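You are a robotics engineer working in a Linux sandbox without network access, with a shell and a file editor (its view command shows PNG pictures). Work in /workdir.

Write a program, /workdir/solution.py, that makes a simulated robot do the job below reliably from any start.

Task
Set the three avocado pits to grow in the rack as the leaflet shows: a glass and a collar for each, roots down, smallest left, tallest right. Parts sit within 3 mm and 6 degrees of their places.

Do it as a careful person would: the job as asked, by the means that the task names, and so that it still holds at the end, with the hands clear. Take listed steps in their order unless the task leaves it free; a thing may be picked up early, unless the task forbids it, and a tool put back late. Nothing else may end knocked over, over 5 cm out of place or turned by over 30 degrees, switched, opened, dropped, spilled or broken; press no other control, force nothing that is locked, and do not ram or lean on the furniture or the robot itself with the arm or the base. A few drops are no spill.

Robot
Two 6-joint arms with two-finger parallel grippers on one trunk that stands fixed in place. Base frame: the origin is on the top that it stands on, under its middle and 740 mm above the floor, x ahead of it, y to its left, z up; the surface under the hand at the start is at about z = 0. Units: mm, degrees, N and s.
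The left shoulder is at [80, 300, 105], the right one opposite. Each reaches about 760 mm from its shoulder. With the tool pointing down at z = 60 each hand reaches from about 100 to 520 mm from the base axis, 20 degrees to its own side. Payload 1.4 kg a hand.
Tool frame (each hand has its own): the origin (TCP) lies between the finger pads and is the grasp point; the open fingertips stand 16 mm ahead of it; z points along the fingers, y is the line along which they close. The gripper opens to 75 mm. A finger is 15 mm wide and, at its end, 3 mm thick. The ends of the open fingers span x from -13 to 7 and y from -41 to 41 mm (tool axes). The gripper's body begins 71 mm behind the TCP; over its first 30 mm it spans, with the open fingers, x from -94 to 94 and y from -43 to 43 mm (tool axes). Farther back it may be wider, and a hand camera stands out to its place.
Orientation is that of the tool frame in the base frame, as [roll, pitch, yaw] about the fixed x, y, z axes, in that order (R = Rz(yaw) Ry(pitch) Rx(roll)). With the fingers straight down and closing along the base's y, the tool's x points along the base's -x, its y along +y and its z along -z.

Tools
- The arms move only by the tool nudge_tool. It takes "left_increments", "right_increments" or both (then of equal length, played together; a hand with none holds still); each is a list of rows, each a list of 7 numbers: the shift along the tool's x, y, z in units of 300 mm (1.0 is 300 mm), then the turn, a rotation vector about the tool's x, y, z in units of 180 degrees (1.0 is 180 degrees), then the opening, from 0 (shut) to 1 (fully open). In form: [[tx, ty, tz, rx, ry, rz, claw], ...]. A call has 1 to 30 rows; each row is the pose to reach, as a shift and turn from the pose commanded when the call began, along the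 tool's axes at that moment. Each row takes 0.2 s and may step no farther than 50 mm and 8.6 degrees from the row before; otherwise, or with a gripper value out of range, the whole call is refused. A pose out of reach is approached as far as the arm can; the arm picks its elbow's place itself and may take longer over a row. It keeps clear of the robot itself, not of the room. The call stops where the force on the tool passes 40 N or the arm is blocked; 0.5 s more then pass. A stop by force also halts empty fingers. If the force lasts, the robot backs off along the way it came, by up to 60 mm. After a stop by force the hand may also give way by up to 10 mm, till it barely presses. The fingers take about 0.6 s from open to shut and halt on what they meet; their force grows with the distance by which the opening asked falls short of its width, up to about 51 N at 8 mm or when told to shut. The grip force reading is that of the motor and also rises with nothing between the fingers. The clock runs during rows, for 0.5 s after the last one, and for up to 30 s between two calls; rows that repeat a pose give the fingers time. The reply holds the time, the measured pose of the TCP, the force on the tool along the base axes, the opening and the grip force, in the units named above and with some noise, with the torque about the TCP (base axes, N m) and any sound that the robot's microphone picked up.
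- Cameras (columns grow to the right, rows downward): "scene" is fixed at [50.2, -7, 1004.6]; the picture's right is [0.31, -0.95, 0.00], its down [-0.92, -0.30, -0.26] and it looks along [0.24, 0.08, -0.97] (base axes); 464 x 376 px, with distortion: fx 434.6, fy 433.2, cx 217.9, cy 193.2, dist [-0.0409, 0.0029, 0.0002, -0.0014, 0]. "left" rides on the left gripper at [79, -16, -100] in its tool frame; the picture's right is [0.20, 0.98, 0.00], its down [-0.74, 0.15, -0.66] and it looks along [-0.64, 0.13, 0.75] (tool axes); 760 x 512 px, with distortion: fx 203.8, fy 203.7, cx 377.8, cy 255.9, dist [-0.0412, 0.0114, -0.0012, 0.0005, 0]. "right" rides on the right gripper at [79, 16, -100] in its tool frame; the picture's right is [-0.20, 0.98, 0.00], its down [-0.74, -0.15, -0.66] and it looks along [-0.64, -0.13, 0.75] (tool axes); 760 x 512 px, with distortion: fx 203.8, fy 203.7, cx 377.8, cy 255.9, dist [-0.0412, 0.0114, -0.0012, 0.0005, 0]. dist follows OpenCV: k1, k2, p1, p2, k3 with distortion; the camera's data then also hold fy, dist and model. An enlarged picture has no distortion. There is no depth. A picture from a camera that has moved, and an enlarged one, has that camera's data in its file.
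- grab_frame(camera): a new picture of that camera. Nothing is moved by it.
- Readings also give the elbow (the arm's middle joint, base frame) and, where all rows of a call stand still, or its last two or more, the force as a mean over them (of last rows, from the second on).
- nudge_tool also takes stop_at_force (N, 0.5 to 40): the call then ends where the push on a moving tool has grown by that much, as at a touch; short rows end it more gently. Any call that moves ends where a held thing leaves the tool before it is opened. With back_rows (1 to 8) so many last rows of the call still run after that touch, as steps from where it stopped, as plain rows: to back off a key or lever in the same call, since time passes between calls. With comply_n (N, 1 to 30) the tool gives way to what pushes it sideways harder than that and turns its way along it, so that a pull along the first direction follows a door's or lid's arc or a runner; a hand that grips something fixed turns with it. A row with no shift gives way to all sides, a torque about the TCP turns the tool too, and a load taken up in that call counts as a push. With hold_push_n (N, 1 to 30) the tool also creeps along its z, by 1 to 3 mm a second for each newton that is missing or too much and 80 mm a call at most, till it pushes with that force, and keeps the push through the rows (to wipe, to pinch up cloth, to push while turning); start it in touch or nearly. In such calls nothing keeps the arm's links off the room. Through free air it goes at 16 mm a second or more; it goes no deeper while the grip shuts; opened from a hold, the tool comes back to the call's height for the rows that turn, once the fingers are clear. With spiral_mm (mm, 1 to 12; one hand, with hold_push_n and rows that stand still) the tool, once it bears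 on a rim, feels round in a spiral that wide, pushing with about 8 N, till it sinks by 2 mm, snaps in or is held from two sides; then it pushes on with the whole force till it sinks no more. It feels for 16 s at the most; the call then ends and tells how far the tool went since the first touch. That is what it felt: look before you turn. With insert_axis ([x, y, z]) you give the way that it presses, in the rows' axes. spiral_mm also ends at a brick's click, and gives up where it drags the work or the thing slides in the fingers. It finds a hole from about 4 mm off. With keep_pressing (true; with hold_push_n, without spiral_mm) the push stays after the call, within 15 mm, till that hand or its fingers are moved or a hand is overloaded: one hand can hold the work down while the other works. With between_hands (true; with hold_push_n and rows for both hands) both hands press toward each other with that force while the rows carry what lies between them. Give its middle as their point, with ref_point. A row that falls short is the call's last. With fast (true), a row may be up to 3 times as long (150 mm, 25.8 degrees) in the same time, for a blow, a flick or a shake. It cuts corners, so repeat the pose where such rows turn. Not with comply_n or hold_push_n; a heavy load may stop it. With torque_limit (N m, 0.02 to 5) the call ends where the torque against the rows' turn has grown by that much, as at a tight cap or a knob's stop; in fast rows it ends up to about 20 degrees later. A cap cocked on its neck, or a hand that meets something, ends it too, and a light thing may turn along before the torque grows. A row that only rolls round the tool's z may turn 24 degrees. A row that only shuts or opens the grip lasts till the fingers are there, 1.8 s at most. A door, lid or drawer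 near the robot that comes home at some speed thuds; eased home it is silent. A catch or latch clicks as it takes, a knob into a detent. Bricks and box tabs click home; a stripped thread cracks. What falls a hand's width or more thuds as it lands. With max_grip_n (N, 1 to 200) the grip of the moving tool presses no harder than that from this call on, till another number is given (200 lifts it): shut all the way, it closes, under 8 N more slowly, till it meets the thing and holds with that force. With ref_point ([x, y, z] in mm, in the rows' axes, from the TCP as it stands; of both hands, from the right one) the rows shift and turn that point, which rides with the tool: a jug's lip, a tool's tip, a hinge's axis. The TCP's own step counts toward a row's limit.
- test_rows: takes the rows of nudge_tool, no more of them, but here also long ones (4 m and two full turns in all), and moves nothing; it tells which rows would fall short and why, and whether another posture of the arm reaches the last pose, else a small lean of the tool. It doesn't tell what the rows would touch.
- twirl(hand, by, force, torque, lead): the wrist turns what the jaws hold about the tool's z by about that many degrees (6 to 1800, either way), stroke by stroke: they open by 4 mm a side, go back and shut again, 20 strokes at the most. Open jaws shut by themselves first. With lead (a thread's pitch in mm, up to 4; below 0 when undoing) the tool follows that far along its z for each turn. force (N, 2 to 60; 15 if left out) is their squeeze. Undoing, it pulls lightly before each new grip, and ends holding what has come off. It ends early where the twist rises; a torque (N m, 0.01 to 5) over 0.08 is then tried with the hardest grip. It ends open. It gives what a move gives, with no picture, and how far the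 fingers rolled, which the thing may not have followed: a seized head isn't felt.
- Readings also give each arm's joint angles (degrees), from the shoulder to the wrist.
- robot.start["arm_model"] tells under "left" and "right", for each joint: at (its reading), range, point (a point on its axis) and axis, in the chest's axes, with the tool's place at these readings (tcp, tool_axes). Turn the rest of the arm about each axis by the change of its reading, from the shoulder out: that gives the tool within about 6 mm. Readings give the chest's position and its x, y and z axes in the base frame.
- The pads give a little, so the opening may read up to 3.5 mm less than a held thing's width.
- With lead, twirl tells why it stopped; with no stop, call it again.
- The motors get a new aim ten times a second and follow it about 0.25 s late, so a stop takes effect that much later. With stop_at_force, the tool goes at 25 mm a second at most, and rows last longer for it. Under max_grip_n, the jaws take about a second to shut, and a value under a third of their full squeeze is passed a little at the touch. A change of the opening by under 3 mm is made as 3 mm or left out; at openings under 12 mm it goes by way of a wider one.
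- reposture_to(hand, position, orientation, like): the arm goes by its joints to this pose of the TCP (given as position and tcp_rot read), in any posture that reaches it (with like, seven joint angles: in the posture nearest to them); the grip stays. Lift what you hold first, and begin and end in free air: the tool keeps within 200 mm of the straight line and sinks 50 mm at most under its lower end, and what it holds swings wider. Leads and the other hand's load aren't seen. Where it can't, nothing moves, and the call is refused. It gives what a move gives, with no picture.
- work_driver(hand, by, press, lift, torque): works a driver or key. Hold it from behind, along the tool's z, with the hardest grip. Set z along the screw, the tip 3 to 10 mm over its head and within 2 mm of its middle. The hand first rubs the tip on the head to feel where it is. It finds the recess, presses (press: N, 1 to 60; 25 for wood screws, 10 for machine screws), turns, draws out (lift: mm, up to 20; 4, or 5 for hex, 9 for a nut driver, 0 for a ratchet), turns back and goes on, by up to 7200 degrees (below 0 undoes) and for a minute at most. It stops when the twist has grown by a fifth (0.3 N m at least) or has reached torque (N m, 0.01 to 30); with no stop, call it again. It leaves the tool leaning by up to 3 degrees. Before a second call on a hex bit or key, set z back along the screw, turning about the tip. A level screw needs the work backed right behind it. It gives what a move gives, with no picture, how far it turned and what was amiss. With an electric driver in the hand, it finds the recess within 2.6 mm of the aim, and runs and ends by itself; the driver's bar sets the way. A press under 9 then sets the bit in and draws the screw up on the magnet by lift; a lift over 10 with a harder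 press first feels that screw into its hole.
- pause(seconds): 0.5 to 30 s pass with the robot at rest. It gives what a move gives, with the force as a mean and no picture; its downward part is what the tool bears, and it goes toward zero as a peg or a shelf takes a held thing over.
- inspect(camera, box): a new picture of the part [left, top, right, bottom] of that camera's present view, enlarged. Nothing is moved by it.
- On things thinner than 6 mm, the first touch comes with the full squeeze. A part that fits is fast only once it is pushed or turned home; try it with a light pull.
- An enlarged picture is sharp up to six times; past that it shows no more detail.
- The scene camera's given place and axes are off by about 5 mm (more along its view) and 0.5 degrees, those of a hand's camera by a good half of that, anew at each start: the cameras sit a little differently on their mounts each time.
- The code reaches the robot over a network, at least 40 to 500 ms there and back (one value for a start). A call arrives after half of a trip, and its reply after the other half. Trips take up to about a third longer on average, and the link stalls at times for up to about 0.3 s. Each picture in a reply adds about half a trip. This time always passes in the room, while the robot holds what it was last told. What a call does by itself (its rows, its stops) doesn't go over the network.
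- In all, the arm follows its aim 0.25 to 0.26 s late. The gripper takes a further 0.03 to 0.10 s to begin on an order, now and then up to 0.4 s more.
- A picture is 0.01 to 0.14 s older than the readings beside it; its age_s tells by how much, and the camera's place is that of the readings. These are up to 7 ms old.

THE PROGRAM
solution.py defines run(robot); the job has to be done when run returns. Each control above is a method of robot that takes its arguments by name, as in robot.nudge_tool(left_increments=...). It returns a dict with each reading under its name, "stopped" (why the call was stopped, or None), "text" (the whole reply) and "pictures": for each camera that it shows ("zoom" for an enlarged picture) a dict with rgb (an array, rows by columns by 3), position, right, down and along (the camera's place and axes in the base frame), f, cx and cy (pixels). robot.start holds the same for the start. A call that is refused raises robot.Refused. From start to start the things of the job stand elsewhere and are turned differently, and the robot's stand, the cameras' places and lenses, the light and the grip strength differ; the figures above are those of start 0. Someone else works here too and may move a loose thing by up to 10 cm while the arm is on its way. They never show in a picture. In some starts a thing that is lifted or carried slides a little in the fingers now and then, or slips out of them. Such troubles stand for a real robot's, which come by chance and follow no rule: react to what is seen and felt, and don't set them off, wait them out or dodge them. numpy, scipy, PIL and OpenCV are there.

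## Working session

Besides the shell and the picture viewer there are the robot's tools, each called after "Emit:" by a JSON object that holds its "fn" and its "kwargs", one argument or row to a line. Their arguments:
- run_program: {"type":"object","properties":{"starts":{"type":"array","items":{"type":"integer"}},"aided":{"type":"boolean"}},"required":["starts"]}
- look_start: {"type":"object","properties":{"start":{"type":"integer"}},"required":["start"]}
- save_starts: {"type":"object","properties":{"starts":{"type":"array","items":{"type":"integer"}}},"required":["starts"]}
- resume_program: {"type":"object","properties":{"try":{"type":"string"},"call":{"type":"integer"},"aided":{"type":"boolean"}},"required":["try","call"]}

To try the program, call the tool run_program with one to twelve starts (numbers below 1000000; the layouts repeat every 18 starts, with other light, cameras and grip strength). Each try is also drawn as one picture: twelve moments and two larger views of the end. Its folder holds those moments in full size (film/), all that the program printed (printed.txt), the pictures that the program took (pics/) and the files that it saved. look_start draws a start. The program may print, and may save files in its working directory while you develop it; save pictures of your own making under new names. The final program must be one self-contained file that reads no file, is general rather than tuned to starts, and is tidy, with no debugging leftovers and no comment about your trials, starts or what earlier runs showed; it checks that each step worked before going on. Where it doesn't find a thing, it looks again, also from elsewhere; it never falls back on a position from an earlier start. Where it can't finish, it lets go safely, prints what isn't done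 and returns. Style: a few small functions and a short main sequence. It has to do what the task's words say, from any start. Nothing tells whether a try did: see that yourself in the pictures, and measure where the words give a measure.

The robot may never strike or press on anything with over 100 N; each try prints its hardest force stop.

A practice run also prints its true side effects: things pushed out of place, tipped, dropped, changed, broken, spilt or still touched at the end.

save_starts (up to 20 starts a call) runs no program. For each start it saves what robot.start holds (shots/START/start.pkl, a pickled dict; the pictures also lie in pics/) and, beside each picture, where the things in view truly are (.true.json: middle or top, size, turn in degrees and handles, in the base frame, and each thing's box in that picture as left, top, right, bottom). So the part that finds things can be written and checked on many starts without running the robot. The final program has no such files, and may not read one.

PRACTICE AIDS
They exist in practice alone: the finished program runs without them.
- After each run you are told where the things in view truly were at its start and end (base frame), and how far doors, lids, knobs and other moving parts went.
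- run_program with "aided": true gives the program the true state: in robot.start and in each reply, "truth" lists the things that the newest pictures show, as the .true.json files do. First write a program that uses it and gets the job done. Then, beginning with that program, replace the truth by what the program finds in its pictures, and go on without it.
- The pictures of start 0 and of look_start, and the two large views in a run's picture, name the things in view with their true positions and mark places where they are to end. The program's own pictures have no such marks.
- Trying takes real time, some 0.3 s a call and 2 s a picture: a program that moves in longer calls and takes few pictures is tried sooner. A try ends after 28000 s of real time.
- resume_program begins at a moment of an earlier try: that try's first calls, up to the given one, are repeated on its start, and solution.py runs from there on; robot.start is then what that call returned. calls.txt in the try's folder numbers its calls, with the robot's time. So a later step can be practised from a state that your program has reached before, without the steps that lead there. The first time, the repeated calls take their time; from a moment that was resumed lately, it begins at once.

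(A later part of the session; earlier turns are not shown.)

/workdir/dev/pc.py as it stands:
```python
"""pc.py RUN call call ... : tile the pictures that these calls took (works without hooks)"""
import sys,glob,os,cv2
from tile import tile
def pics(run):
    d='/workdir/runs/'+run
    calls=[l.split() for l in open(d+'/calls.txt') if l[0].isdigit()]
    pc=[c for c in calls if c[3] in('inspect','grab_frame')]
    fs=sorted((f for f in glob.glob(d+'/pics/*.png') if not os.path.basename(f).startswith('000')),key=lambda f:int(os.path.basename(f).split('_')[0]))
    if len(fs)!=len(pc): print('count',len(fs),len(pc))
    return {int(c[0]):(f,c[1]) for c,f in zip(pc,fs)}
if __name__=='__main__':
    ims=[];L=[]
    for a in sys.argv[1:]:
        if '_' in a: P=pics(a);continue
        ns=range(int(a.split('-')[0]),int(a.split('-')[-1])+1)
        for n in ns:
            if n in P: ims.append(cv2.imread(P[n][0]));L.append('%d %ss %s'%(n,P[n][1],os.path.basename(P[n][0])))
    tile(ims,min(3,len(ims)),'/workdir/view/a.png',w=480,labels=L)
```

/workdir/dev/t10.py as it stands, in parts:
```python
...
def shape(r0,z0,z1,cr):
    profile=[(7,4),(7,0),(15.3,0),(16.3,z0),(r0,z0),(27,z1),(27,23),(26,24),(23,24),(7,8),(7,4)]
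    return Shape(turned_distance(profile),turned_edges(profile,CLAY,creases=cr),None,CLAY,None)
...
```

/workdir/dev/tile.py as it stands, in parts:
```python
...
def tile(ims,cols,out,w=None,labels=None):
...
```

```bash
cd /workdir
cd dev; cat endv.py; cat tile.py; ls ../runs/059_start30032/film; python3 - <<'EOF'
import cv2
print(cv2.imread('/workdir/runs/059_start30032/film.png').shape)
EOF
```

```text
import sys,glob,os
from PIL import Image,ImageDraw
runs=[r for a in sys.argv[2:] for r in sorted(glob.glob('/workdir/runs/'+a))]
n=int(sys.argv[1]);W,H=330,225
im=Image.new('RGB',(W*4,H*2*len(runs)))
for j,r in enumerate(runs):
    fs=sorted(glob.glob(r+'/pics/*.png'))[-8:]
    for i,f in enumerate(fs):
        p=Image.open(f).convert('RGB');p.thumbnail((W,H));ImageDraw.Draw(p).text((3,3),r[-12:]+' '+os.path.basename(f),fill='yellow');im.paste(p,(W*(i%4),H*(2*j+i//4)))
im.save('/workdir/view/a.png')
import sys,cv2,numpy as np
def tile(ims,cols,out,w=None,labels=None):
    w=w or max(i.shape[1] for i in ims)
    ims=[cv2.resize(i,(w,int(round(i.shape[0]*w/i.shape[1]))),interpolation=cv2.INTER_AREA if w<i.shape[1] else cv2.INTER_CUBIC) for i in ims]
    h=max(i.shape[0] for i in ims)
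    rows=(len(ims)+cols-1)//cols
    g=np.zeros((rows*h,cols*w,3),np.uint8)
    for k,i in enumerate(ims):
        i=i.copy()
        if labels: cv2.putText(i,str(labels[k]),(4,16),0,0.5,(0,255,255),1)
        g[k//cols*h:k//cols*h+i.shape[0],k%cols*w:k%cols*w+w]=i
    cv2.imwrite(out,g)
if __name__=='__main__':
    out,cols,w=sys.argv[1],int(sys.argv[2]),int(sys.argv[3])
    fs=sys.argv[4:]
    tile([cv2.imread(f) for f in fs],cols,out,w,[f.split('/')[-3][-7:]+'/'+f.split('/')[-1][:-4] if f.count('/')>1 else f for f in fs])
00_0s.png
01_30s.png
02_58s.png
03_95s.png
04_138s.png
05_201s.png
06_250s.png
07_344s.png
08_477s.png
09_642s.png
10_713s.png
11_799s.png
(1000, 1280, 3)
```

```bash
cd /workdir/dev; cat > ev2.py <<'EOF'
"""ev2.py GLOB: for each run the last hand-camera picture that shows most of the rack"""
import sys,glob,os,cv2,json,numpy as np
from tile import tile
ims=[];L=[]
for d in sorted(glob.glob('/workdir/runs/'+sys.argv[1])):
    ims.append(cv2.imread(d+'/film.png')[600:,640*int(sys.argv[2]):][:,:640]);L.append(d[-5:])
tile(ims,3,'/workdir/view/a.png',w=520,labels=L)
EOF
python3 ev2.py '059_*' 1
```

```text
(no output)
```

View /workdir/view/a.png

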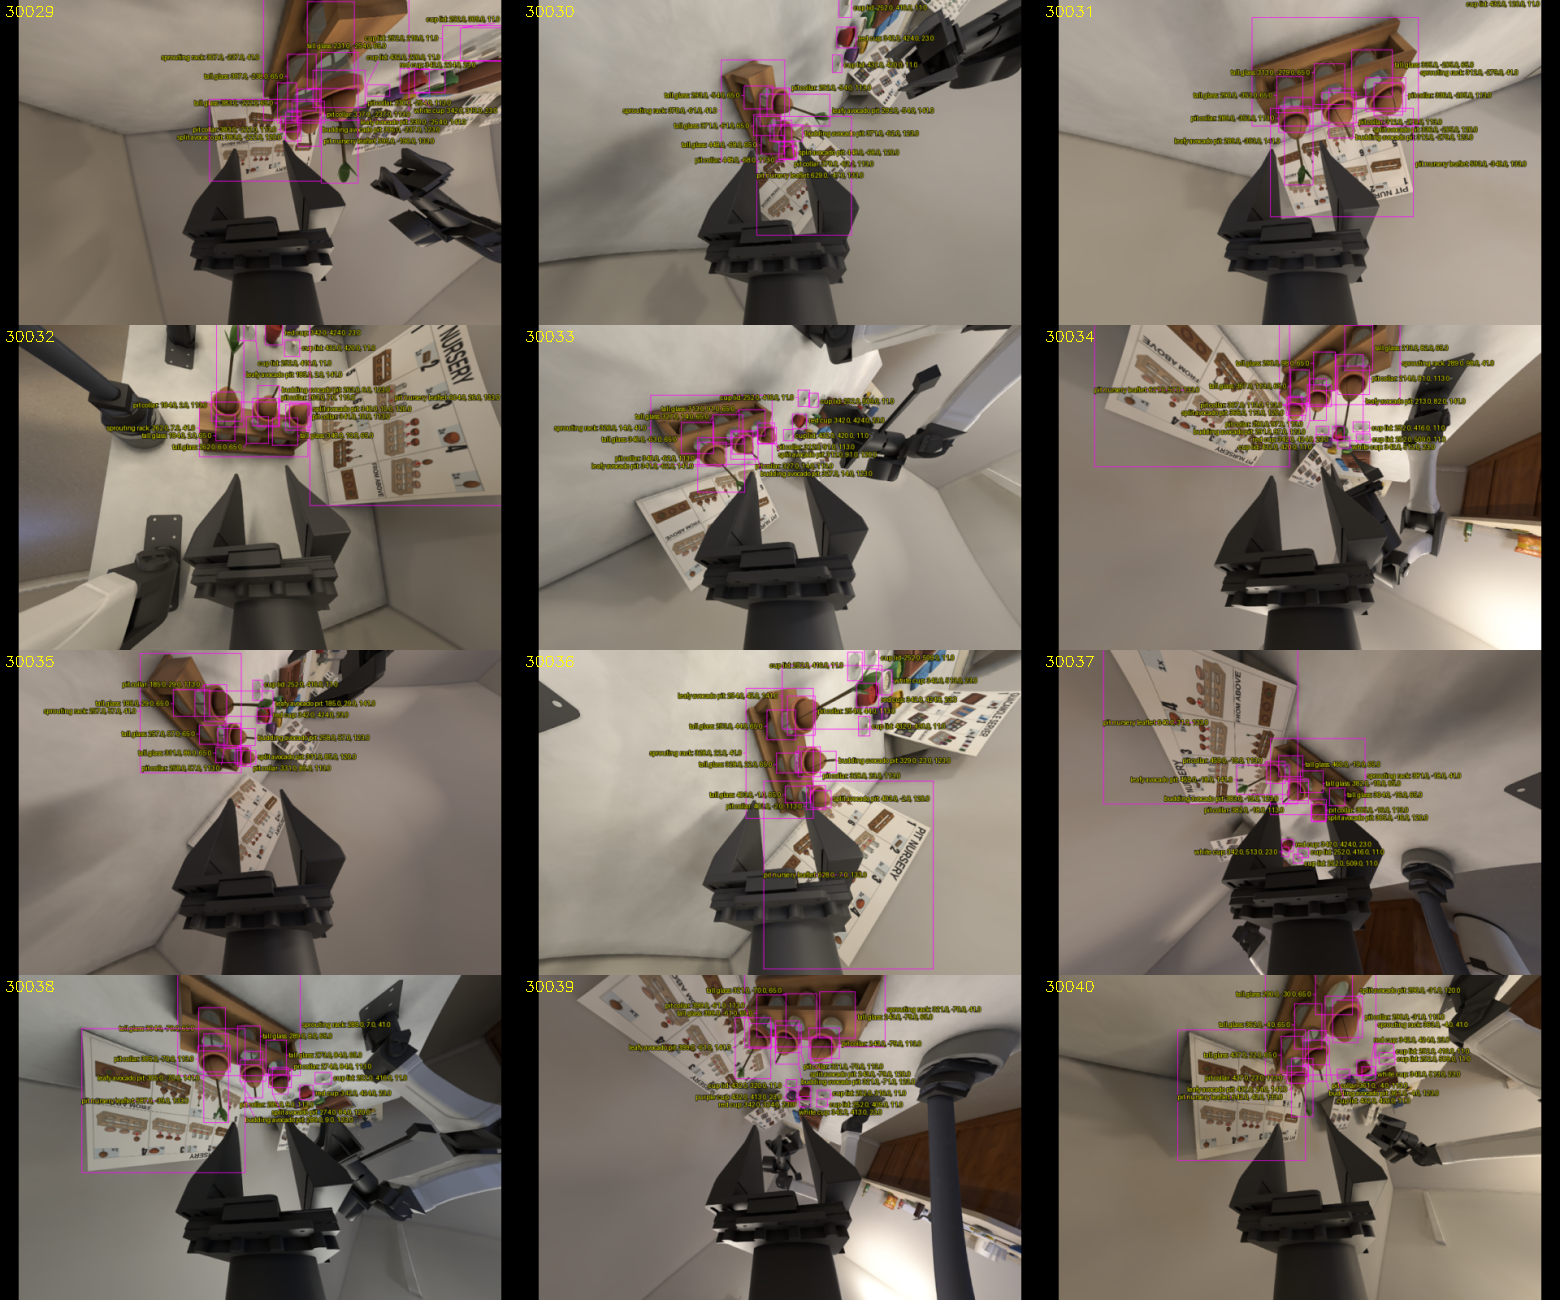

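```bash
cd /workdir/dev; python3 - <<'EOF'
C=[l.split() for l in open('/workdir/runs/059_start30032/calls.txt') if l[0].isdigit()]
s='';p=0
for c in C:
    t=float(c[1])
    if int(c[0])>370 and int(c[0])<500: s+=(' %s:m%.1f'%(c[0],t-p) if c[3]=='nudge_tool' else 'i')
    p=t
print(s)
EOF
```

```text
 371:m1.7i 373:m1.9 374:m1.3 375:m2.8 376:m2.1ii 379:m6.7ii 382:m5.6 383:m2.3 384:m2.0iiiiiiii 393:m4.4 394:m3.9iiiiiiiiiiii 407:m2.1i 409:m1.9 410:m1.2 411:m2.9 412:m1.8ii 415:m6.1 416:m3.6iiiii 422:m1.7 423:m1.3 424:m1.2iii 428:m1.5 429:m1.4 430:m1.7 431:m1.9 432:m1.2 433:m5.8ii 436:m5.5 437:m2.0 438:m2.0 439:m1.5 440:m1.4 441:m3.2 442:m3.5iiiii 448:m4.8iiiiiiiiii 459:m1.9i 461:m1.7 462:m1.3 463:m2.8 464:m1.9ii 467:m5.3 468:m4.1iiiiii 475:m1.8iii 479:m1.5 480:m3.5iii 484:m1.4 485:m1.9iii 489:m1.5 490:m1.2 491:m1.2 492:m2.1 493:m1.8iiiiii
```

```bash
cd /workdir/dev; python3 pc.py 059_start30032 420 421 425 426 427 434
```

```text
(no output)
```

View /workdir/view/a.png

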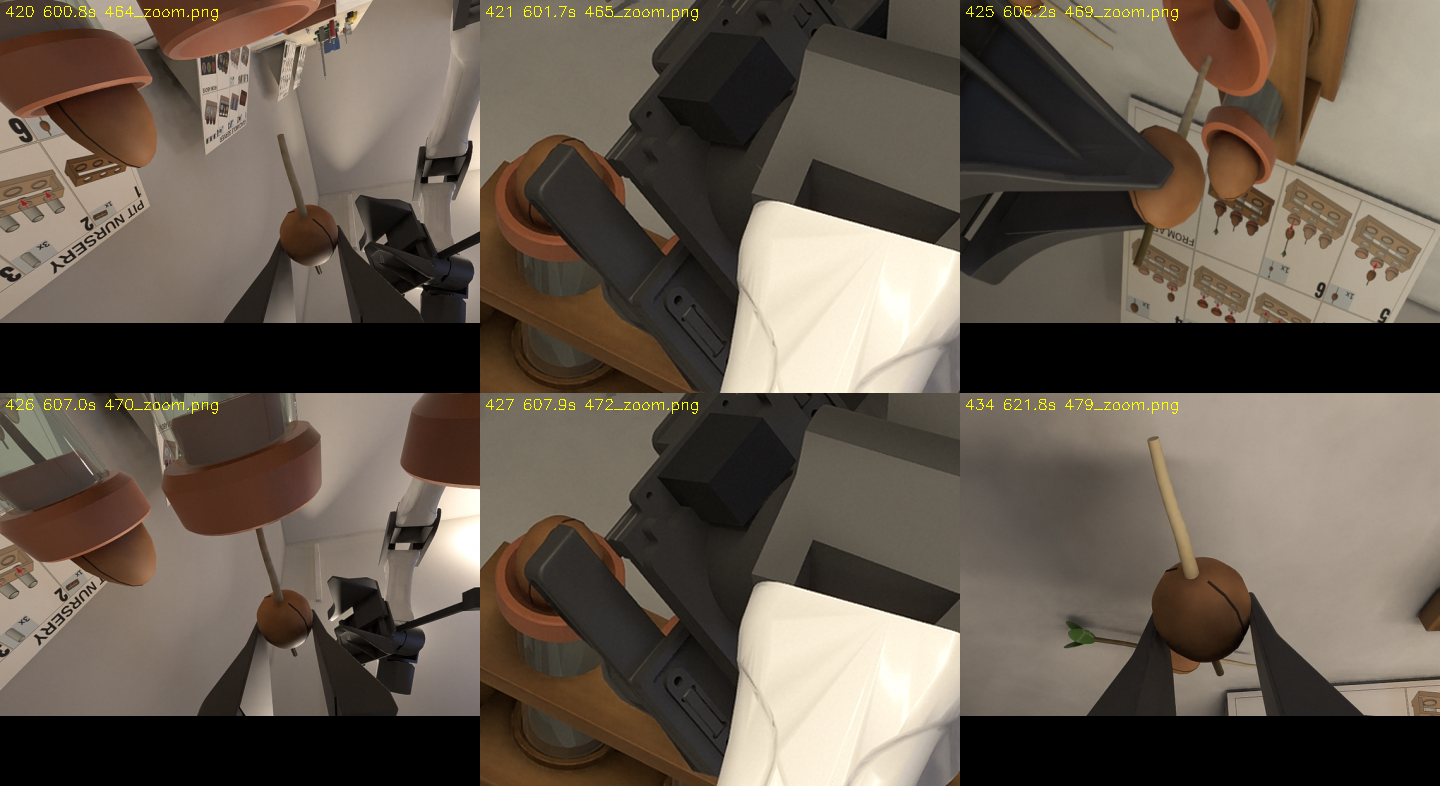

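Emit:
{"fn": "run_program", "kwargs": {
  "starts": [30041,30042,30043,30044,30045,30046,41000,52111,63222,74333,85444,96555]
}}

```text
start 30041: the program ran to its end; ended at 616 s after 529 calls; force stops 0; side effects: none; picture: runs/060_start30041/film.png
truly, at the start (base frame, mm): sprouting rack middle [287.0, -28.0, 41.0], turned -86.0 degrees; tall glass middle [398.0, 63.0, 45.0], turned -11.0 degrees; pit collar middle [140.0, 36.0, 12.0], turned -158.0 degrees; tall glass middle [327.0, 206.0, 45.0], turned 164.0 degrees; pit collar middle [163.0, 178.0, 12.0], turned -65.0 degrees; tall glass middle [418.0, 251.0, 45.0], turned -157.0 degrees; pit collar middle [298.0, 286.0, 12.0], turned -102.0 degrees; split avocado pit middle [249.0, -216.0, 17.0], turned -8.0 degrees; budding avocado pit middle [158.0, -217.0, 17.0], turned -8.0 degrees; leafy avocado pit middle [357.0, -270.0, 17.0], turned 41.0 degrees; cup lid middle [382.0, 370.0, 11.0], turned -90.0 degrees; red cup middle [292.0, 374.0, 23.0], turned -90.0 degrees; purple cup middle [382.0, 463.0, 23.0], turned -90.0 degrees; white cup middle [292.0, 463.0, 23.0], turned -90.0 degrees; cup lid middle [202.0, 366.0, 11.0], turned -90.0 degrees; yellow cup middle [382.0, 552.0, 23.0], turned -90.0 degrees
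truly, at the end (base frame, mm): sprouting rack middle [287.0, -28.0, 41.0], turned -86.0 degrees; tall glass middle [293.0, -106.0, 65.0], turned -23.0 degrees; pit collar middle [288.0, -27.0, 113.0], turned 139.0 degrees; tall glass middle [282.0, 50.0, 65.0], turned 138.0 degrees; pit collar middle [294.0, -106.0, 113.0], turned -112.0 degrees; tall glass middle [288.0, -28.0, 65.0], turned 168.0 degrees; pit collar middle [282.0, 50.0, 113.0], turned -88.0 degrees; split avocado pit middle [281.0, 50.0, 120.0], turned 75.0 degrees; budding avocado pit middle [288.0, -27.0, 123.0], turned 85.0 degrees; leafy avocado pit middle [294.0, -106.0, 141.0], turned 54.0 degrees; cup lid middle [202.0, 366.0, 11.0], turned -90.0 degrees; red cup middle [292.0, 374.0, 23.0], turned -90.0 degrees; pit nursery leaflet middle [575.0, -21.0, 133.0], turned -85.0 degrees; cup lid middle [382.0, 370.0, 11.0], turned -90.0 degrees; cup lid middle [202.0, 459.0, 11.0], turned -90.0 degrees
All parts are in place.

start 30042: the program ran to its end; ended at 909 s after 615 calls; force stops 0; side effects: none; picture: runs/060_start30042/film.png
truly, at the start (base frame, mm): sprouting rack middle [273.0, -29.0, 41.0], turned 13.0 degrees; tall glass middle [347.0, 177.0, 45.0], turned 158.0 degrees; pit collar middle [263.0, 96.0, 12.0], turned -77.0 degrees; tall glass middle [548.0, 304.0, 45.0], turned -79.0 degrees; pit collar middle [267.0, 223.0, 12.0], turned -121.0 degrees; tall glass middle [422.0, 251.0, 45.0], turned 50.0 degrees; pit collar middle [277.0, 319.0, 12.0], turned -72.0 degrees; split avocado pit middle [238.0, -180.0, 17.0], turned 18.0 degrees; budding avocado pit middle [154.0, -191.0, 17.0], turned 49.0 degrees; leafy avocado pit middle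 [403.0, -209.0, 17.0], turned 35.0 degrees; red cup middle [342.0, 424.0, 23.0], turned -90.0 degrees; cup lid middle [432.0, 420.0, 11.0], turned -90.0 degrees; cup lid middle [252.0, 416.0, 11.0], turned -90.0 degrees; purple cup middle [432.0, 513.0, 23.0], turned -90.0 degrees; white cup middle [342.0, 513.0, 23.0], turned -90.0 degrees; cup lid middle [252.0, 509.0, 11.0], turned -90.0 degrees
truly, at the end (base frame, mm): sprouting rack middle [273.0, -29.0, 41.0], turned 13.0 degrees; tall glass middle [272.0, -30.0, 65.0], turned 119.0 degrees; pit collar middle [273.0, -30.0, 113.0], turned -34.0 degrees; tall glass middle [349.0, -11.0, 65.0], turned -117.0 degrees; pit collar middle [198.0, -46.0, 113.0], turned -128.0 degrees; tall glass middle [197.0, -46.0, 65.0], turned -20.0 degrees; pit collar middle [349.0, -12.0, 113.0], turned -169.0 degrees; split avocado pit middle [198.0, -46.0, 120.0], turned -129.0 degrees; budding avocado pit middle [272.0, -29.0, 123.0], turned 93.0 degrees; leafy avocado pit middle [349.0, -12.0, 141.0], turned 72.0 degrees; pit nursery leaflet middle [562.0, 27.0, 133.0], turned -90.0 degrees; cup lid middle [252.0, 416.0, 11.0], turned -90.0 degrees; red cup middle [342.0, 424.0, 23.0], turned -90.0 degrees
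Setback: the collar isn't where it was.
Setback: the split pit isn't where it was.
Setback: the split pit doesn't sit in its place.
Setback: the split pit doesn't sit in its place.
All parts are in place.

start 30043: the program ran to its end; ended at 687 s after 549 calls; force stops 0; side effects: none; picture: runs/060_start30043/film.png
truly, at the start (base frame, mm): sprouting rack middle [266.0, -173.0, 41.0], turned 164.0 degrees; tall glass middle [292.0, 34.0, 45.0], turned -26.0 degrees; pit collar middle [195.0, -28.0, 12.0], turned -8.0 degrees; tall glass middle [434.0, -49.0, 45.0], turned 59.0 degrees; pit collar middle [339.0, 144.0, 12.0], turned -95.0 degrees; tall glass middle [524.0, 66.0, 45.0], turned -102.0 degrees; pit collar middle [419.0, 50.0, 12.0], turned 16.0 degrees; split avocado pit middle [328.0, -347.0, 17.0], turned -13.0 degrees; budding avocado pit middle [244.0, -427.0, 17.0], turned 21.0 degrees; leafy avocado pit middle [436.0, -388.0, 17.0], turned 41.0 degrees; purple cup middle [432.0, 313.0, 23.0], turned -90.0 degrees; white cup middle [342.0, 313.0, 23.0], turned -90.0 degrees; red cup middle [342.0, 224.0, 23.0], turned -90.0 degrees; cup lid middle [432.0, 220.0, 11.0], turned -90.0 degrees; yellow cup middle [432.0, 402.0, 23.0], turned -90.0 degrees; green cup middle [342.0, 402.0, 23.0], turned -90.0 degrees
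truly, at the end (base frame, mm): sprouting rack middle [266.0, -173.0, 41.0], turned 164.0 degrees; tall glass middle [266.0, -173.0, 65.0], turned -65.0 degrees; pit collar middle [266.0, -174.0, 113.0], turned -134.0 degrees; tall glass middle [341.0, -195.0, 65.0], turned 55.0 degrees; pit collar middle [191.0, -151.0, 113.0], turned -86.0 degrees; tall glass middle [191.0, -151.0, 65.0], turned -142.0 degrees; pit collar middle [341.0, -194.0, 113.0], turned -13.0 degrees; split avocado pit middle [341.0, -195.0, 120.0], turned 44.0 degrees; budding avocado pit middle [266.0, -174.0, 123.0], turned -96.0 degrees; leafy avocado pit middle [191.0, -151.0, 141.0], turned -129.0 degrees; cup lid middle [252.0, 216.0, 11.0], turned -90.0 degrees; red cup middle [342.0, 224.0, 23.0], turned -90.0 degrees; pit nursery leaflet middle [594.0, -198.0, 133.0], turned -92.0 degrees; cup lid middle [432.0, 220.0, 11.0], turned -90.0 degrees; cup lid middle [252.0, 309.0, 11.0], turned -90.0 degrees; white cup middle [342.0, 313.0, 23.0], turned -90.0 degrees
All parts are in place.

start 30044: the program ran to its end; ended at 710 s after 570 calls; force stops 0; side effects: none; picture: runs/060_start30044/film.png
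truly, at the start (base frame, mm): sprouting rack middle [372.0, 8.0, 41.0], turned 94.0 degrees; tall glass middle [280.0, 220.0, 45.0], turned -12.0 degrees; pit collar middle [173.0, 91.0, 12.0], turned 27.0 degrees; tall glass middle [374.0, 227.0, 45.0], turned 119.0 degrees; pit collar middle [227.0, 316.0, 12.0], turned 156.0 degrees; tall glass middle [397.0, 302.0, 45.0], turned -77.0 degrees; pit collar middle [321.0, 303.0, 12.0], turned 80.0 degrees; split avocado pit middle [280.0, -197.0, 17.0], turned 36.0 degrees; budding avocado pit middle [153.0, -185.0, 17.0], turned 47.0 degrees; leafy avocado pit middle [449.0, -238.0, 17.0], turned 29.0 degrees; red cup middle [342.0, 424.0, 23.0], turned -90.0 degrees; cup lid middle [432.0, 420.0, 11.0], turned -90.0 degrees; cup lid middle [252.0, 416.0, 11.0], turned -90.0 degrees; purple cup middle [432.0, 513.0, 23.0], turned -90.0 degrees; white cup middle [342.0, 513.0, 23.0], turned -90.0 degrees; pit nursery leaflet middle [591.0, 89.0, 133.0], turned -92.0 degrees
truly, at the end (base frame, mm): sprouting rack middle [372.0, 8.0, 41.0], turned 94.0 degrees; tall glass middle [377.0, -69.0, 65.0], turned -20.0 degrees; pit collar middle [371.0, 8.0, 113.0], turned 80.0 degrees; tall glass middle [371.0, 8.0, 65.0], turned 35.0 degrees; pit collar middle [367.0, 86.0, 113.0], turned 59.0 degrees; tall glass middle [367.0, 86.0, 65.0], turned -162.0 degrees; pit collar middle [377.0, -69.0, 113.0], turned -28.0 degrees; split avocado pit middle [377.0, -68.0, 120.0], turned 74.0 degrees; budding avocado pit middle [371.0, 8.0, 123.0], turned 14.0 degrees; leafy avocado pit middle [368.0, 87.0, 141.0], turned -110.0 degrees; cup lid middle [252.0, 416.0, 11.0], turned -90.0 degrees; red cup middle [342.0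, 424.0, 23.0], turned -90.0 degrees; pit nursery leaflet middle [591.0, 89.0, 133.0], turned -92.0 degrees; cup lid middle [432.0, 420.0, 11.0], turned -90.0 degrees; cup lid middle [252.0, 509.0, 11.0], turned -90.0 degrees; white cup middle [342.0, 513.0, 23.0], turned -90.0 degrees
All parts are in place.

start 30045: the program ran to its end; ended at 824 s after 553 calls; force stops 0; side effects: none; picture: runs/060_start30045/film.png
truly, at the start (base frame, mm): sprouting rack middle [281.0, -113.0, 41.0], turned -149.0 degrees; tall glass middle [313.0, 103.0, 45.0], turned 25.0 degrees; pit collar middle [123.0, 45.0, 12.0], turned -176.0 degrees; tall glass middle [445.0, 63.0, 45.0], turned -103.0 degrees; pit collar middle [131.0, 157.0, 12.0], turned -80.0 degrees; tall glass middle [381.0, 34.0, 45.0], turned 8.0 degrees; pit collar middle [456.0, 161.0, 12.0], turned -150.0 degrees; split avocado pit middle [360.0, -332.0, 17.0], turned -2.0 degrees; budding avocado pit middle [255.0, -323.0, 17.0], turned 49.0 degrees; leafy avocado pit middle [455.0, -327.0, 17.0], turned 50.0 degrees; red cup middle [342.0, 274.0, 23.0], turned -90.0 degrees; cup lid middle [432.0, 270.0, 11.0], turned -90.0 degrees; purple cup middle [432.0, 363.0, 23.0], turned -90.0 degrees; white cup middle [342.0, 363.0, 23.0], turned -90.0 degrees; yellow cup middle [432.0, 452.0, 23.0], turned -90.0 degrees; cup lid middle [252.0, 266.0, 11.0], turned -90.0 degrees
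truly, at the end (base frame, mm): sprouting rack middle [281.0, -113.0, 41.0], turned -149.0 degrees; tall glass middle [348.0, -73.0, 65.0], turned 26.0 degrees; pit collar middle [281.0, -113.0, 113.0], turned 87.0 degrees; tall glass middle [281.0, -113.0, 65.0], turned -80.0 degrees; pit collar middle [214.0, -151.0, 113.0], turned -138.0 degrees; tall glass middle [214.0, -152.0, 65.0], turned 36.0 degrees; pit collar middle [348.0, -73.0, 113.0], turned -169.0 degrees; split avocado pit middle [348.0, -73.0, 120.0], turned 70.0 degrees; budding avocado pit middle [280.0, -113.0, 123.0], turned -80.0 degrees; leafy avocado pit middle [214.0, -152.0, 141.0], turned -124.0 degrees; pit nursery leaflet middle [605.0, -185.0, 133.0], turned -93.0 degrees; red cup middle [342.0, 274.0, 23.0], turned -90.0 degrees; cup lid middle [252.0, 266.0, 11.0], turned -90.0 degrees; cup lid middle [432.0, 270.0, 11.0], turned -90.0 degrees; white cup middle [342.0, 363.0, 23.0], turned -90.0 degrees; cup lid middle [252.0, 359.0, 11.0], turned -90.0 degrees
Setback: the collar isn't where it was.
All parts are in place.

start 30046: the program ran to its end; ended at 563 s after 562 calls; force stops 0; side effects: none; picture: runs/060_start30046/film.png
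truly, at the start (base frame, mm): sprouting rack middle [306.0, -38.0, 41.0], turned -3.0 degrees; tall glass middle [350.0, 98.0, 45.0], turned -37.0 degrees; pit collar middle [244.0, 81.0, 12.0], turned -127.0 degrees; tall glass middle [455.0, 86.0, 45.0], turned -85.0 degrees; pit collar middle [144.0, 157.0, 12.0], turned 160.0 degrees; tall glass middle [438.0, 241.0, 45.0], turned -17.0 degrees; pit collar middle [236.0, 210.0, 12.0], turned 50.0 degrees; split avocado pit middle [472.0, -175.0, 17.0], turned 37.0 degrees; budding avocado pit middle [252.0, -279.0, 17.0], turned 29.0 degrees; leafy avocado pit middle [419.0, -338.0, 17.0], turned 63.0 degrees; red cup middle [342.0, 324.0, 23.0], turned -90.0 degrees; cup lid middle [432.0, 320.0, 11.0], turned -90.0 degrees; purple cup middle [432.0, 413.0, 23.0], turned -90.0 degrees; white cup middle [342.0, 413.0, 23.0], turned -90.0 degrees; cup lid middle [252.0, 316.0, 11.0], turned -90.0 degrees; cup lid middle [252.0, 409.0, 11.0], turned -90.0 degrees
truly, at the end (base frame, mm): sprouting rack middle [306.0, -38.0, 41.0], turned -3.0 degrees; tall glass middle [384.0, -42.0, 65.0], turned -10.0 degrees; pit collar middle [306.0, -38.0, 113.0], turned -86.0 degrees; tall glass middle [306.0, -38.0, 65.0], turned -100.0 degrees; pit collar middle [383.0, -42.0, 113.0], turned 50.0 degrees; tall glass middle [229.0, -34.0, 65.0], turned -79.0 degrees; pit collar middle [229.0, -34.0, 113.0], turned 58.0 degrees; split avocado pit middle [229.0, -34.0, 120.0], turned 77.0 degrees; budding avocado pit middle [306.0, -39.0, 123.0], turned 77.0 degrees; leafy avocado pit middle [383.0, -41.0, 141.0], turned 56.0 degrees; cup lid middle [252.0, 316.0, 11.0], turned -90.0 degrees; red cup middle [342.0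, 324.0, 23.0], turned -90.0 degrees; pit nursery leaflet middle [627.0, -131.0, 133.0], turned -90.0 degrees; cup lid middle [432.0, 320.0, 11.0], turned -90.0 degrees; white cup middle [342.0, 413.0, 23.0], turned -90.0 degrees; cup lid middle [252.0, 409.0, 11.0], turned -90.0 degrees
Setback: the left arm fell short: stopped in row 6 (left hand): the held thing left the tool; the commanded pose is now the measured one.
All parts are in place.

start 41000: the program ran to its end; ended at 655 s after 543 calls; force stops 0; side effects: none; picture: runs/060_start41000/film.png
truly, at the start (base frame, mm): sprouting rack middle [289.0, 7.0, 41.0], turned -78.0 degrees; tall glass middle [346.0, 203.0, 45.0], turned -74.0 degrees; pit collar middle [98.0, 117.0, 12.0], turned 80.0 degrees; tall glass middle [435.0, 110.0, 45.0], turned -166.0 degrees; pit collar middle [247.0, 261.0, 12.0], turned -115.0 degrees; tall glass middle [444.0, 255.0, 45.0], turned -83.0 degrees; pit collar middle [362.0, 309.0, 12.0], turned -89.0 degrees; split avocado pit middle [289.0, -218.0, 17.0], turned 48.0 degrees; budding avocado pit middle [129.0, -152.0, 17.0], turned -3.0 degrees; leafy avocado pit middle [418.0, -188.0, 17.0], turned 39.0 degrees; red cup middle [342.0, 424.0, 23.0], turned -90.0 degrees; cup lid middle [432.0, 420.0, 11.0], turned -90.0 degrees; cup lid middle [252.0, 416.0, 11.0], turned -90.0 degrees; purple cup middle [432.0, 513.0, 23.0], turned -90.0 degrees; white cup middle [342.0, 513.0, 23.0], turned -90.0 degrees; cup lid middle [252.0, 509.0, 11.0], turned -90.0 degrees
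truly, at the end (base frame, mm): sprouting rack middle [369.0, 39.0, 41.0], turned -73.0 degrees; tall glass middle [391.0, -35.0, 65.0], turned -63.0 degrees; pit collar middle [391.0, -35.0, 113.0], turned 3.0 degrees; tall glass middle [369.0, 39.0, 65.0], turned 144.0 degrees; pit collar middle [370.0, 39.0, 113.0], turned -98.0 degrees; tall glass middle [347.0, 114.0, 65.0], turned -134.0 degrees; pit collar middle [346.0, 114.0, 113.0], turned -173.0 degrees; split avocado pit middle [346.0, 115.0, 120.0], turned 35.0 degrees; budding avocado pit middle [370.0, 39.0, 123.0], turned -5.0 degrees; leafy avocado pit middle [390.0, -35.0, 141.0], turned 52.0 degrees; cup lid middle [252.0, 416.0, 11.0], turned -90.0 degrees; red cup middle [342.0, 424.0, 23.0], turned -90.0 degrees; pit nursery leaflet middle [587.0, -39.0, 133.0], turned -93.0 degrees; cup lid middle [432.0, 420.0, 11.0], turned -90.0 degrees; cup lid middle [252.0, 509.0, 11.0], turned -90.0 degrees; white cup middle [342.0, 513.0, 23.0], turned -90.0 degrees
Setback: the right arm fell short: stopped in row 6 (right hand): the held thing left the tool; the commanded pose is now the measured one.
Setback: the split pit doesn't sit in its place.
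All parts are in place.

start 52111: the program ran to its end; ended at 708 s after 575 calls; force stops 0; side effects: none; picture: runs/060_start52111/film.png
truly, at the start (base frame, mm): sprouting rack middle [266.0, -173.0, 41.0], turned 164.0 degrees; tall glass middle [292.0, 34.0, 45.0], turned -26.0 degrees; pit collar middle [195.0, -28.0, 12.0], turned -8.0 degrees; tall glass middle [434.0, -49.0, 45.0], turned 59.0 degrees; pit collar middle [339.0, 144.0, 12.0], turned -95.0 degrees; tall glass middle [524.0, 66.0, 45.0], turned -102.0 degrees; pit collar middle [419.0, 50.0, 12.0], turned 16.0 degrees; split avocado pit middle [328.0, -347.0, 17.0], turned -13.0 degrees; budding avocado pit middle [244.0, -427.0, 17.0], turned 21.0 degrees; leafy avocado pit middle [436.0, -388.0, 17.0], turned 41.0 degrees; purple cup middle [432.0, 313.0, 23.0], turned -90.0 degrees; white cup middle [342.0, 313.0, 23.0], turned -90.0 degrees; red cup middle [342.0, 224.0, 23.0], turned -90.0 degrees; cup lid middle [432.0, 220.0, 11.0], turned -90.0 degrees; yellow cup middle [432.0, 402.0, 23.0], turned -90.0 degrees; green cup middle [342.0, 402.0, 23.0], turned -90.0 degrees
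truly, at the end (base frame, mm): sprouting rack middle [266.0, -173.0, 41.0], turned 164.0 degrees; tall glass middle [266.0, -172.0, 65.0], turned -61.0 degrees; pit collar middle [267.0, -172.0, 113.0], turned -124.0 degrees; tall glass middle [341.0, -195.0, 65.0], turned 53.0 degrees; pit collar middle [191.0, -150.0, 113.0], turned -87.0 degrees; tall glass middle [191.0, -150.0, 65.0], turned -151.0 degrees; pit collar middle [340.0, -196.0, 113.0], turned -10.0 degrees; split avocado pit middle [340.0, -196.0, 120.0], turned 42.0 degrees; budding avocado pit middle [267.0, -172.0, 123.0], turned -50.0 degrees; leafy avocado pit middle [191.0, -150.0, 141.0], turned -107.0 degrees; cup lid middle [252.0, 216.0, 11.0], turned -90.0 degrees; pit nursery leaflet middle [594.0, -198.0, 133.0], turned -92.0 degrees; red cup middle [342.0, 224.0, 23.0], turned -90.0 degrees; cup lid middle [252.0, 309.0, 11.0], turned -90.0 degrees
Setback: the split pit doesn't sit in its place.
All parts are in place.

start 63222: the program ran to its end; ended at 563 s after 525 calls; force stops 0; side effects: none; picture: runs/060_start63222/film.png
truly, at the start (base frame, mm): sprouting rack middle [370.0, -61.0, 41.0], turned 174.0 degrees; tall glass middle [333.0, 102.0, 45.0], turned 161.0 degrees; pit collar middle [224.0, 155.0, 12.0], turned -42.0 degrees; tall glass middle [457.0, 151.0, 45.0], turned -132.0 degrees; pit collar middle [323.0, 181.0, 12.0], turned -100.0 degrees; tall glass middle [496.0, 293.0, 45.0], turned 92.0 degrees; pit collar middle [420.0, 246.0, 12.0], turned -37.0 degrees; split avocado pit middle [275.0, -231.0, 17.0], turned 16.0 degrees; budding avocado pit middle [184.0, -212.0, 17.0], turned 22.0 degrees; leafy avocado pit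 middle [452.0, -225.0, 17.0], turned 53.0 degrees; red cup middle [342.0, 424.0, 23.0], turned -90.0 degrees; cup lid middle [432.0, 420.0, 11.0], turned -90.0 degrees; cup lid middle [252.0, 416.0, 11.0], turned -90.0 degrees; purple cup middle [432.0, 513.0, 23.0], turned -90.0 degrees; white cup middle [342.0, 513.0, 23.0], turned -90.0 degrees; cup lid middle [252.0, 509.0, 11.0], turned -90.0 degrees
truly, at the end (base frame, mm): sprouting rack middle [370.0, -61.0, 41.0], turned 174.0 degrees; tall glass middle [447.0, -68.0, 65.0], turned 147.0 degrees; pit collar middle [294.0, -53.0, 113.0], turned -65.0 degrees; tall glass middle [371.0, -61.0, 65.0], turned -144.0 degrees; pit collar middle [370.0, -60.0, 113.0], turned -154.0 degrees; tall glass middle [293.0, -53.0, 65.0], turned 51.0 degrees; pit collar middle [448.0, -67.0, 113.0], turned -135.0 degrees; split avocado pit middle [448.0, -68.0, 120.0], turned 65.0 degrees; budding avocado pit middle [370.0, -60.0, 123.0], turned 63.0 degrees; leafy avocado pit middle [294.0, -54.0, 141.0], turned 65.0 degrees
All parts are in place.

start 74333: the program ran to its end; ended at 778 s after 637 calls; force stops 0; side effects: none; picture: runs/060_start74333/film.png
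truly, at the start (base frame, mm): sprouting rack middle [257.0, 57.0, 41.0], turned -159.0 degrees; tall glass middle [303.0, 250.0, 45.0], turned -152.0 degrees; pit collar middle [153.0, 226.0, 12.0], turned 162.0 degrees; tall glass middle [400.0, 194.0, 45.0], turned -89.0 degrees; pit collar middle [219.0, 324.0, 12.0], turned 175.0 degrees; tall glass middle [493.0, 296.0, 45.0], turned 125.0 degrees; pit collar middle [386.0, 308.0, 12.0], turned -15.0 degrees; budding avocado pit middle [148.0, -199.0, 17.0], turned 43.0 degrees; leafy avocado pit middle [449.0, -109.0, 17.0], turned 39.0 degrees; red cup middle [342.0, 424.0, 23.0], turned -90.0 degrees; cup lid middle [432.0, 420.0, 11.0], turned -90.0 degrees; cup lid middle [252.0, 416.0, 11.0], turned -90.0 degrees; purple cup middle [432.0, 513.0, 23.0], turned -90.0 degrees; white cup middle [342.0, 513.0, 23.0], turned -90.0 degrees; cup lid middle [252.0, 509.0, 11.0], turned -90.0 degrees; yellow cup middle [432.0, 602.0, 23.0], turned -90.0 degrees
truly, at the end (base frame, mm): sprouting rack middle [228.0, 129.0, 41.0], turned -159.0 degrees; tall glass middle [228.0, 128.0, 65.0], turned -174.0 degrees; pit collar middle [156.0, 100.0, 113.0], turned -43.0 degrees; tall glass middle [156.0, 100.0, 65.0], turned -166.0 degrees; pit collar middle [228.0, 128.0, 113.0], turned -164.0 degrees; tall glass middle [301.0, 157.0, 65.0], turned 89.0 degrees; pit collar middle [300.0, 156.0, 113.0], turned -63.0 degrees; split avocado pit middle [301.0, 156.0, 120.0], turned 91.0 degrees; budding avocado pit middle [228.0, 128.0, 123.0], turned 112.0 degrees; leafy avocado pit middle [156.0, 100.0, 141.0], turned 75.0 degrees; cup lid middle [252.0, 416.0, 11.0], turned -90.0 degrees; red cup middle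 [342.0, 424.0, 23.0], turned -90.0 degrees; cup lid middle [432.0, 420.0, 11.0], turned -90.0 degrees; cup lid middle [252.0, 509.0, 11.0], turned -90.0 degrees; white cup middle [342.0, 513.0, 23.0], turned -90.0 degrees; pit nursery leaflet middle [621.0, 14.0, 133.0], turned -93.0 degrees
Setback: the left arm fell short: stopped in row 5 (left hand): the held thing left the tool; the commanded pose is now the measured one.
Setback: the left arm fell short: stopped in row 5 (left hand): the held thing left the tool; the commanded pose is now the measured one.
Setback: the split pit doesn't sit in its place.
All parts are in place.

start 85444: the program ran to its end; ended at 861 s after 523 calls; force stops 0; side effects: none; picture: runs/060_start85444/film.png
truly, at the start (base frame, mm): sprouting rack middle [363.0, -4.0, 41.0], turned 20.0 degrees; tall glass middle [330.0, 236.0, 45.0], turned -100.0 degrees; pit collar middle [259.0, 182.0, 12.0], turned -97.0 degrees; tall glass middle [389.0, 223.0, 45.0], turned -92.0 degrees; pit collar middle [243.0, 331.0, 12.0], turned -140.0 degrees; tall glass middle [486.0, 330.0, 45.0], turned 112.0 degrees; pit collar middle [338.0, 316.0, 12.0], turned -132.0 degrees; split avocado pit middle [335.0, -223.0, 17.0], turned 52.0 degrees; budding avocado pit middle [119.0, -107.0, 17.0], turned 49.0 degrees; leafy avocado pit middle [456.0, -261.0, 17.0], turned 50.0 degrees; red cup middle [342.0, 424.0, 23.0], turned -90.0 degrees; cup lid middle [432.0, 420.0, 11.0], turned -90.0 degrees; cup lid middle [252.0, 416.0, 11.0], turned -90.0 degrees; purple cup middle [432.0, 513.0, 23.0], turned -90.0 degrees; white cup middle [342.0, 513.0, 23.0], turned -90.0 degrees; cup lid middle [252.0, 509.0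, 11.0], turned -90.0 degrees
truly, at the end (base frame, mm): sprouting rack middle [363.0, -4.0, 41.0], turned 20.0 degrees; tall glass middle [362.0, -4.0, 65.0], turned -160.0 degrees; pit collar middle [362.0, -4.0, 113.0], turned -59.0 degrees; tall glass middle [436.0, 22.0, 65.0], turned -87.0 degrees; pit collar middle [436.0, 21.0, 113.0], turned 121.0 degrees; tall glass middle [290.0, -31.0, 65.0], turned 40.0 degrees; pit collar middle [290.0, -32.0, 113.0], turned 147.0 degrees; split avocado pit middle [290.0, -32.0, 120.0], turned 79.0 degrees; budding avocado pit middle [362.0, -4.0, 123.0], turned 90.0 degrees; leafy avocado pit middle [436.0, 21.0, 141.0], turned 69.0 degrees; cup lid middle [252.0, 416.0, 11.0], turned -90.0 degrees; red cup middle [342.0, 424.0, 23.0], turned -90.0 degrees; cup lid middle [432.0, 420.0, 11.0], turned -90.0 degrees; pit nursery leaflet middle [642.0, 42.0, 133.0], turned -90.0 degrees
Setback: the collar isn't where it was.
All parts are in place.

start 96555: the program ran to its end; ended at 657 s after 566 calls; force stops 0; side effects: none; picture: runs/060_start96555/film.png
truly, at the start (base frame, mm): sprouting rack middle [281.0, -113.0, 41.0], turned -149.0 degrees; tall glass middle [313.0, 103.0, 45.0], turned 25.0 degrees; pit collar middle [123.0, 45.0, 12.0], turned -176.0 degrees; tall glass middle [445.0, 63.0, 45.0], turned -103.0 degrees; pit collar middle [131.0, 157.0, 12.0], turned -80.0 degrees; tall glass middle [381.0, 34.0, 45.0], turned 8.0 degrees; pit collar middle [456.0, 161.0, 12.0], turned -150.0 degrees; split avocado pit middle [360.0, -332.0, 17.0], turned -2.0 degrees; budding avocado pit middle [255.0, -323.0, 17.0], turned 49.0 degrees; leafy avocado pit middle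 [455.0, -327.0, 17.0], turned 50.0 degrees; red cup middle [342.0, 274.0, 23.0], turned -90.0 degrees; cup lid middle [432.0, 270.0, 11.0], turned -90.0 degrees; purple cup middle [432.0, 363.0, 23.0], turned -90.0 degrees; white cup middle [342.0, 363.0, 23.0], turned -90.0 degrees; yellow cup middle [432.0, 452.0, 23.0], turned -90.0 degrees; cup lid middle [252.0, 266.0, 11.0], turned -90.0 degrees
truly, at the end (base frame, mm): sprouting rack middle [281.0, -112.0, 41.0], turned -149.0 degrees; tall glass middle [349.0, -72.0, 65.0], turned 22.0 degrees; pit collar middle [280.0, -113.0, 113.0], turned 85.0 degrees; tall glass middle [281.0, -113.0, 65.0], turned -72.0 degrees; pit collar middle [213.0, -153.0, 113.0], turned -139.0 degrees; tall glass middle [214.0, -153.0, 65.0], turned 28.0 degrees; pit collar middle [349.0, -73.0, 113.0], turned 141.0 degrees; split avocado pit middle [349.0, -73.0, 120.0], turned 71.0 degrees; budding avocado pit middle [281.0, -112.0, 123.0], turned -43.0 degrees; leafy avocado pit middle [213.0, -153.0, 141.0], turned -130.0 degrees; cup lid middle [252.0, 266.0, 11.0], turned -90.0 degrees; pit nursery leaflet middle [605.0, -185.0, 133.0], turned -93.0 degrees; red cup middle [342.0, 274.0, 23.0], turned -90.0 degrees; cup lid middle [252.0, 359.0, 11.0], turned -90.0 degrees; cup lid middle [432.0, 270.0, 11.0], turned -90.0 degrees; white cup middle [342.0, 363.0, 23.0], turned -90.0 degrees
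All parts are in place.
```

```bash
cd /workdir
cmp solution.py dev/final_d.py && cmp solution.py runs/060_start96555/solution.py && echo same
cd dev; python3 - <<'EOF'
import cv2,glob
from tile import tile
ims=[];L=[]
for r in ('41000','74333'):
    for f in sorted(glob.glob('/workdir/runs/060_start%s/film/*.png'%r))[:4]:
        ims.append(cv2.imread(f));L.append(r+' '+f.split('/')[-1])
tile(ims,4,'/workdir/view/a.png',w=400,labels=L)
EOF
```

```text
same
```

View /workdir/view/a.png

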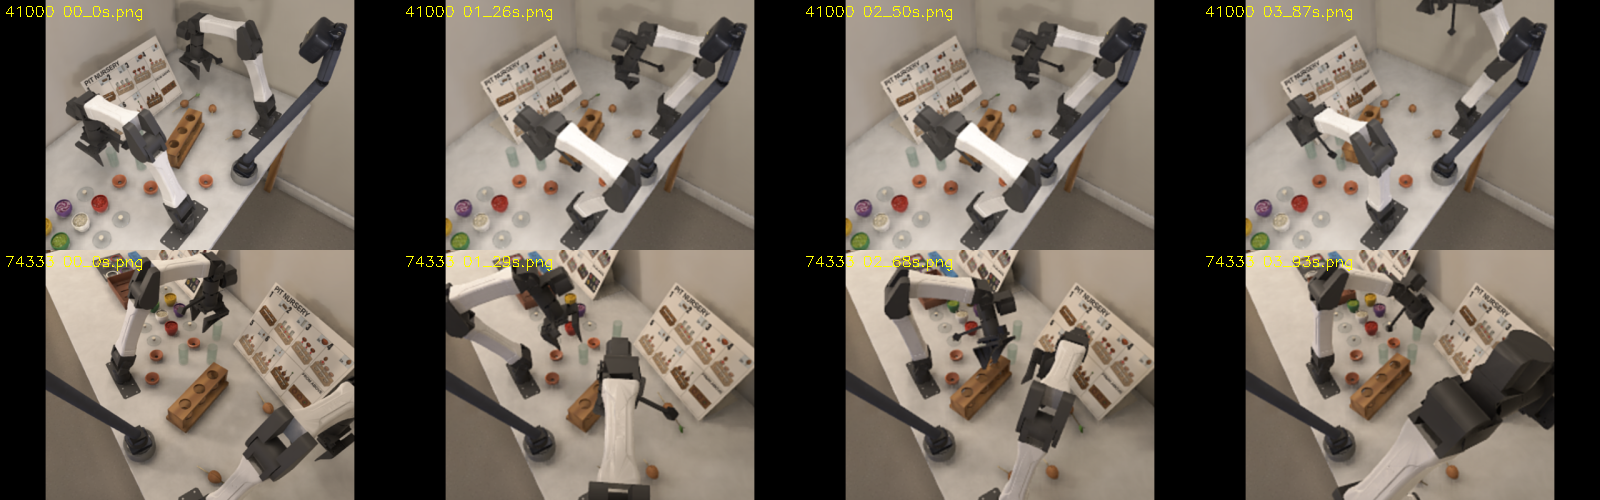

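```bash
cd /workdir/dev; python3 - <<'EOF'
import cv2,glob,os,numpy as np
from tile import tile
ims=[];L=[]
for d in sorted(glob.glob('/workdir/runs/059_*')+glob.glob('/workdir/runs/060_*')):
    fs=sorted(glob.glob(d+'/pics/*.png'),key=lambda f:int(os.path.basename(f).split('_')[0]))
    if not fs: print('no pics',d); continue
    im=[i for i in map(cv2.imread,fs[-12:]) if abs(i.shape[1]/i.shape[0]-464/376)<.05]
    ims.append(im[-1]);L.append(d.split('start')[1])
tile(ims,6,'/workdir/view/a.png',w=300,labels=L)
EOF
grep -h -o -E "Setback: (the (left|right) arm fell short: stopped|[^.]*)" ../runs/059_*/printed.txt ../runs/060_*/printed.txt | sed -E 's/: stopped.*/: held thing left/' | sort | uniq -c
for p in "left the tool" "doesn't sit" "isn't where" "doesn't go" "All parts"; do echo "$p: $(grep -l "$p" ../runs/059_*/printed.txt ../runs/060_*/printed.txt | wc -l) tries"; done
```

```text
      1 Setback: the budding pit doesn't go in
      2 Setback: the budding pit doesn't sit in its place
      7 Setback: the collar isn't where it was
      3 Setback: the left arm fell short: held thing left
      4 Setback: the right arm fell short: held thing left
      7 Setback: the split pit doesn't sit in its place
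      1 Setback: the split pit isn't where it was
left the tool: 6 tries
doesn't sit: 8 tries
isn't where: 7 tries
doesn't go: 1 tries
All parts: 24 tries
```

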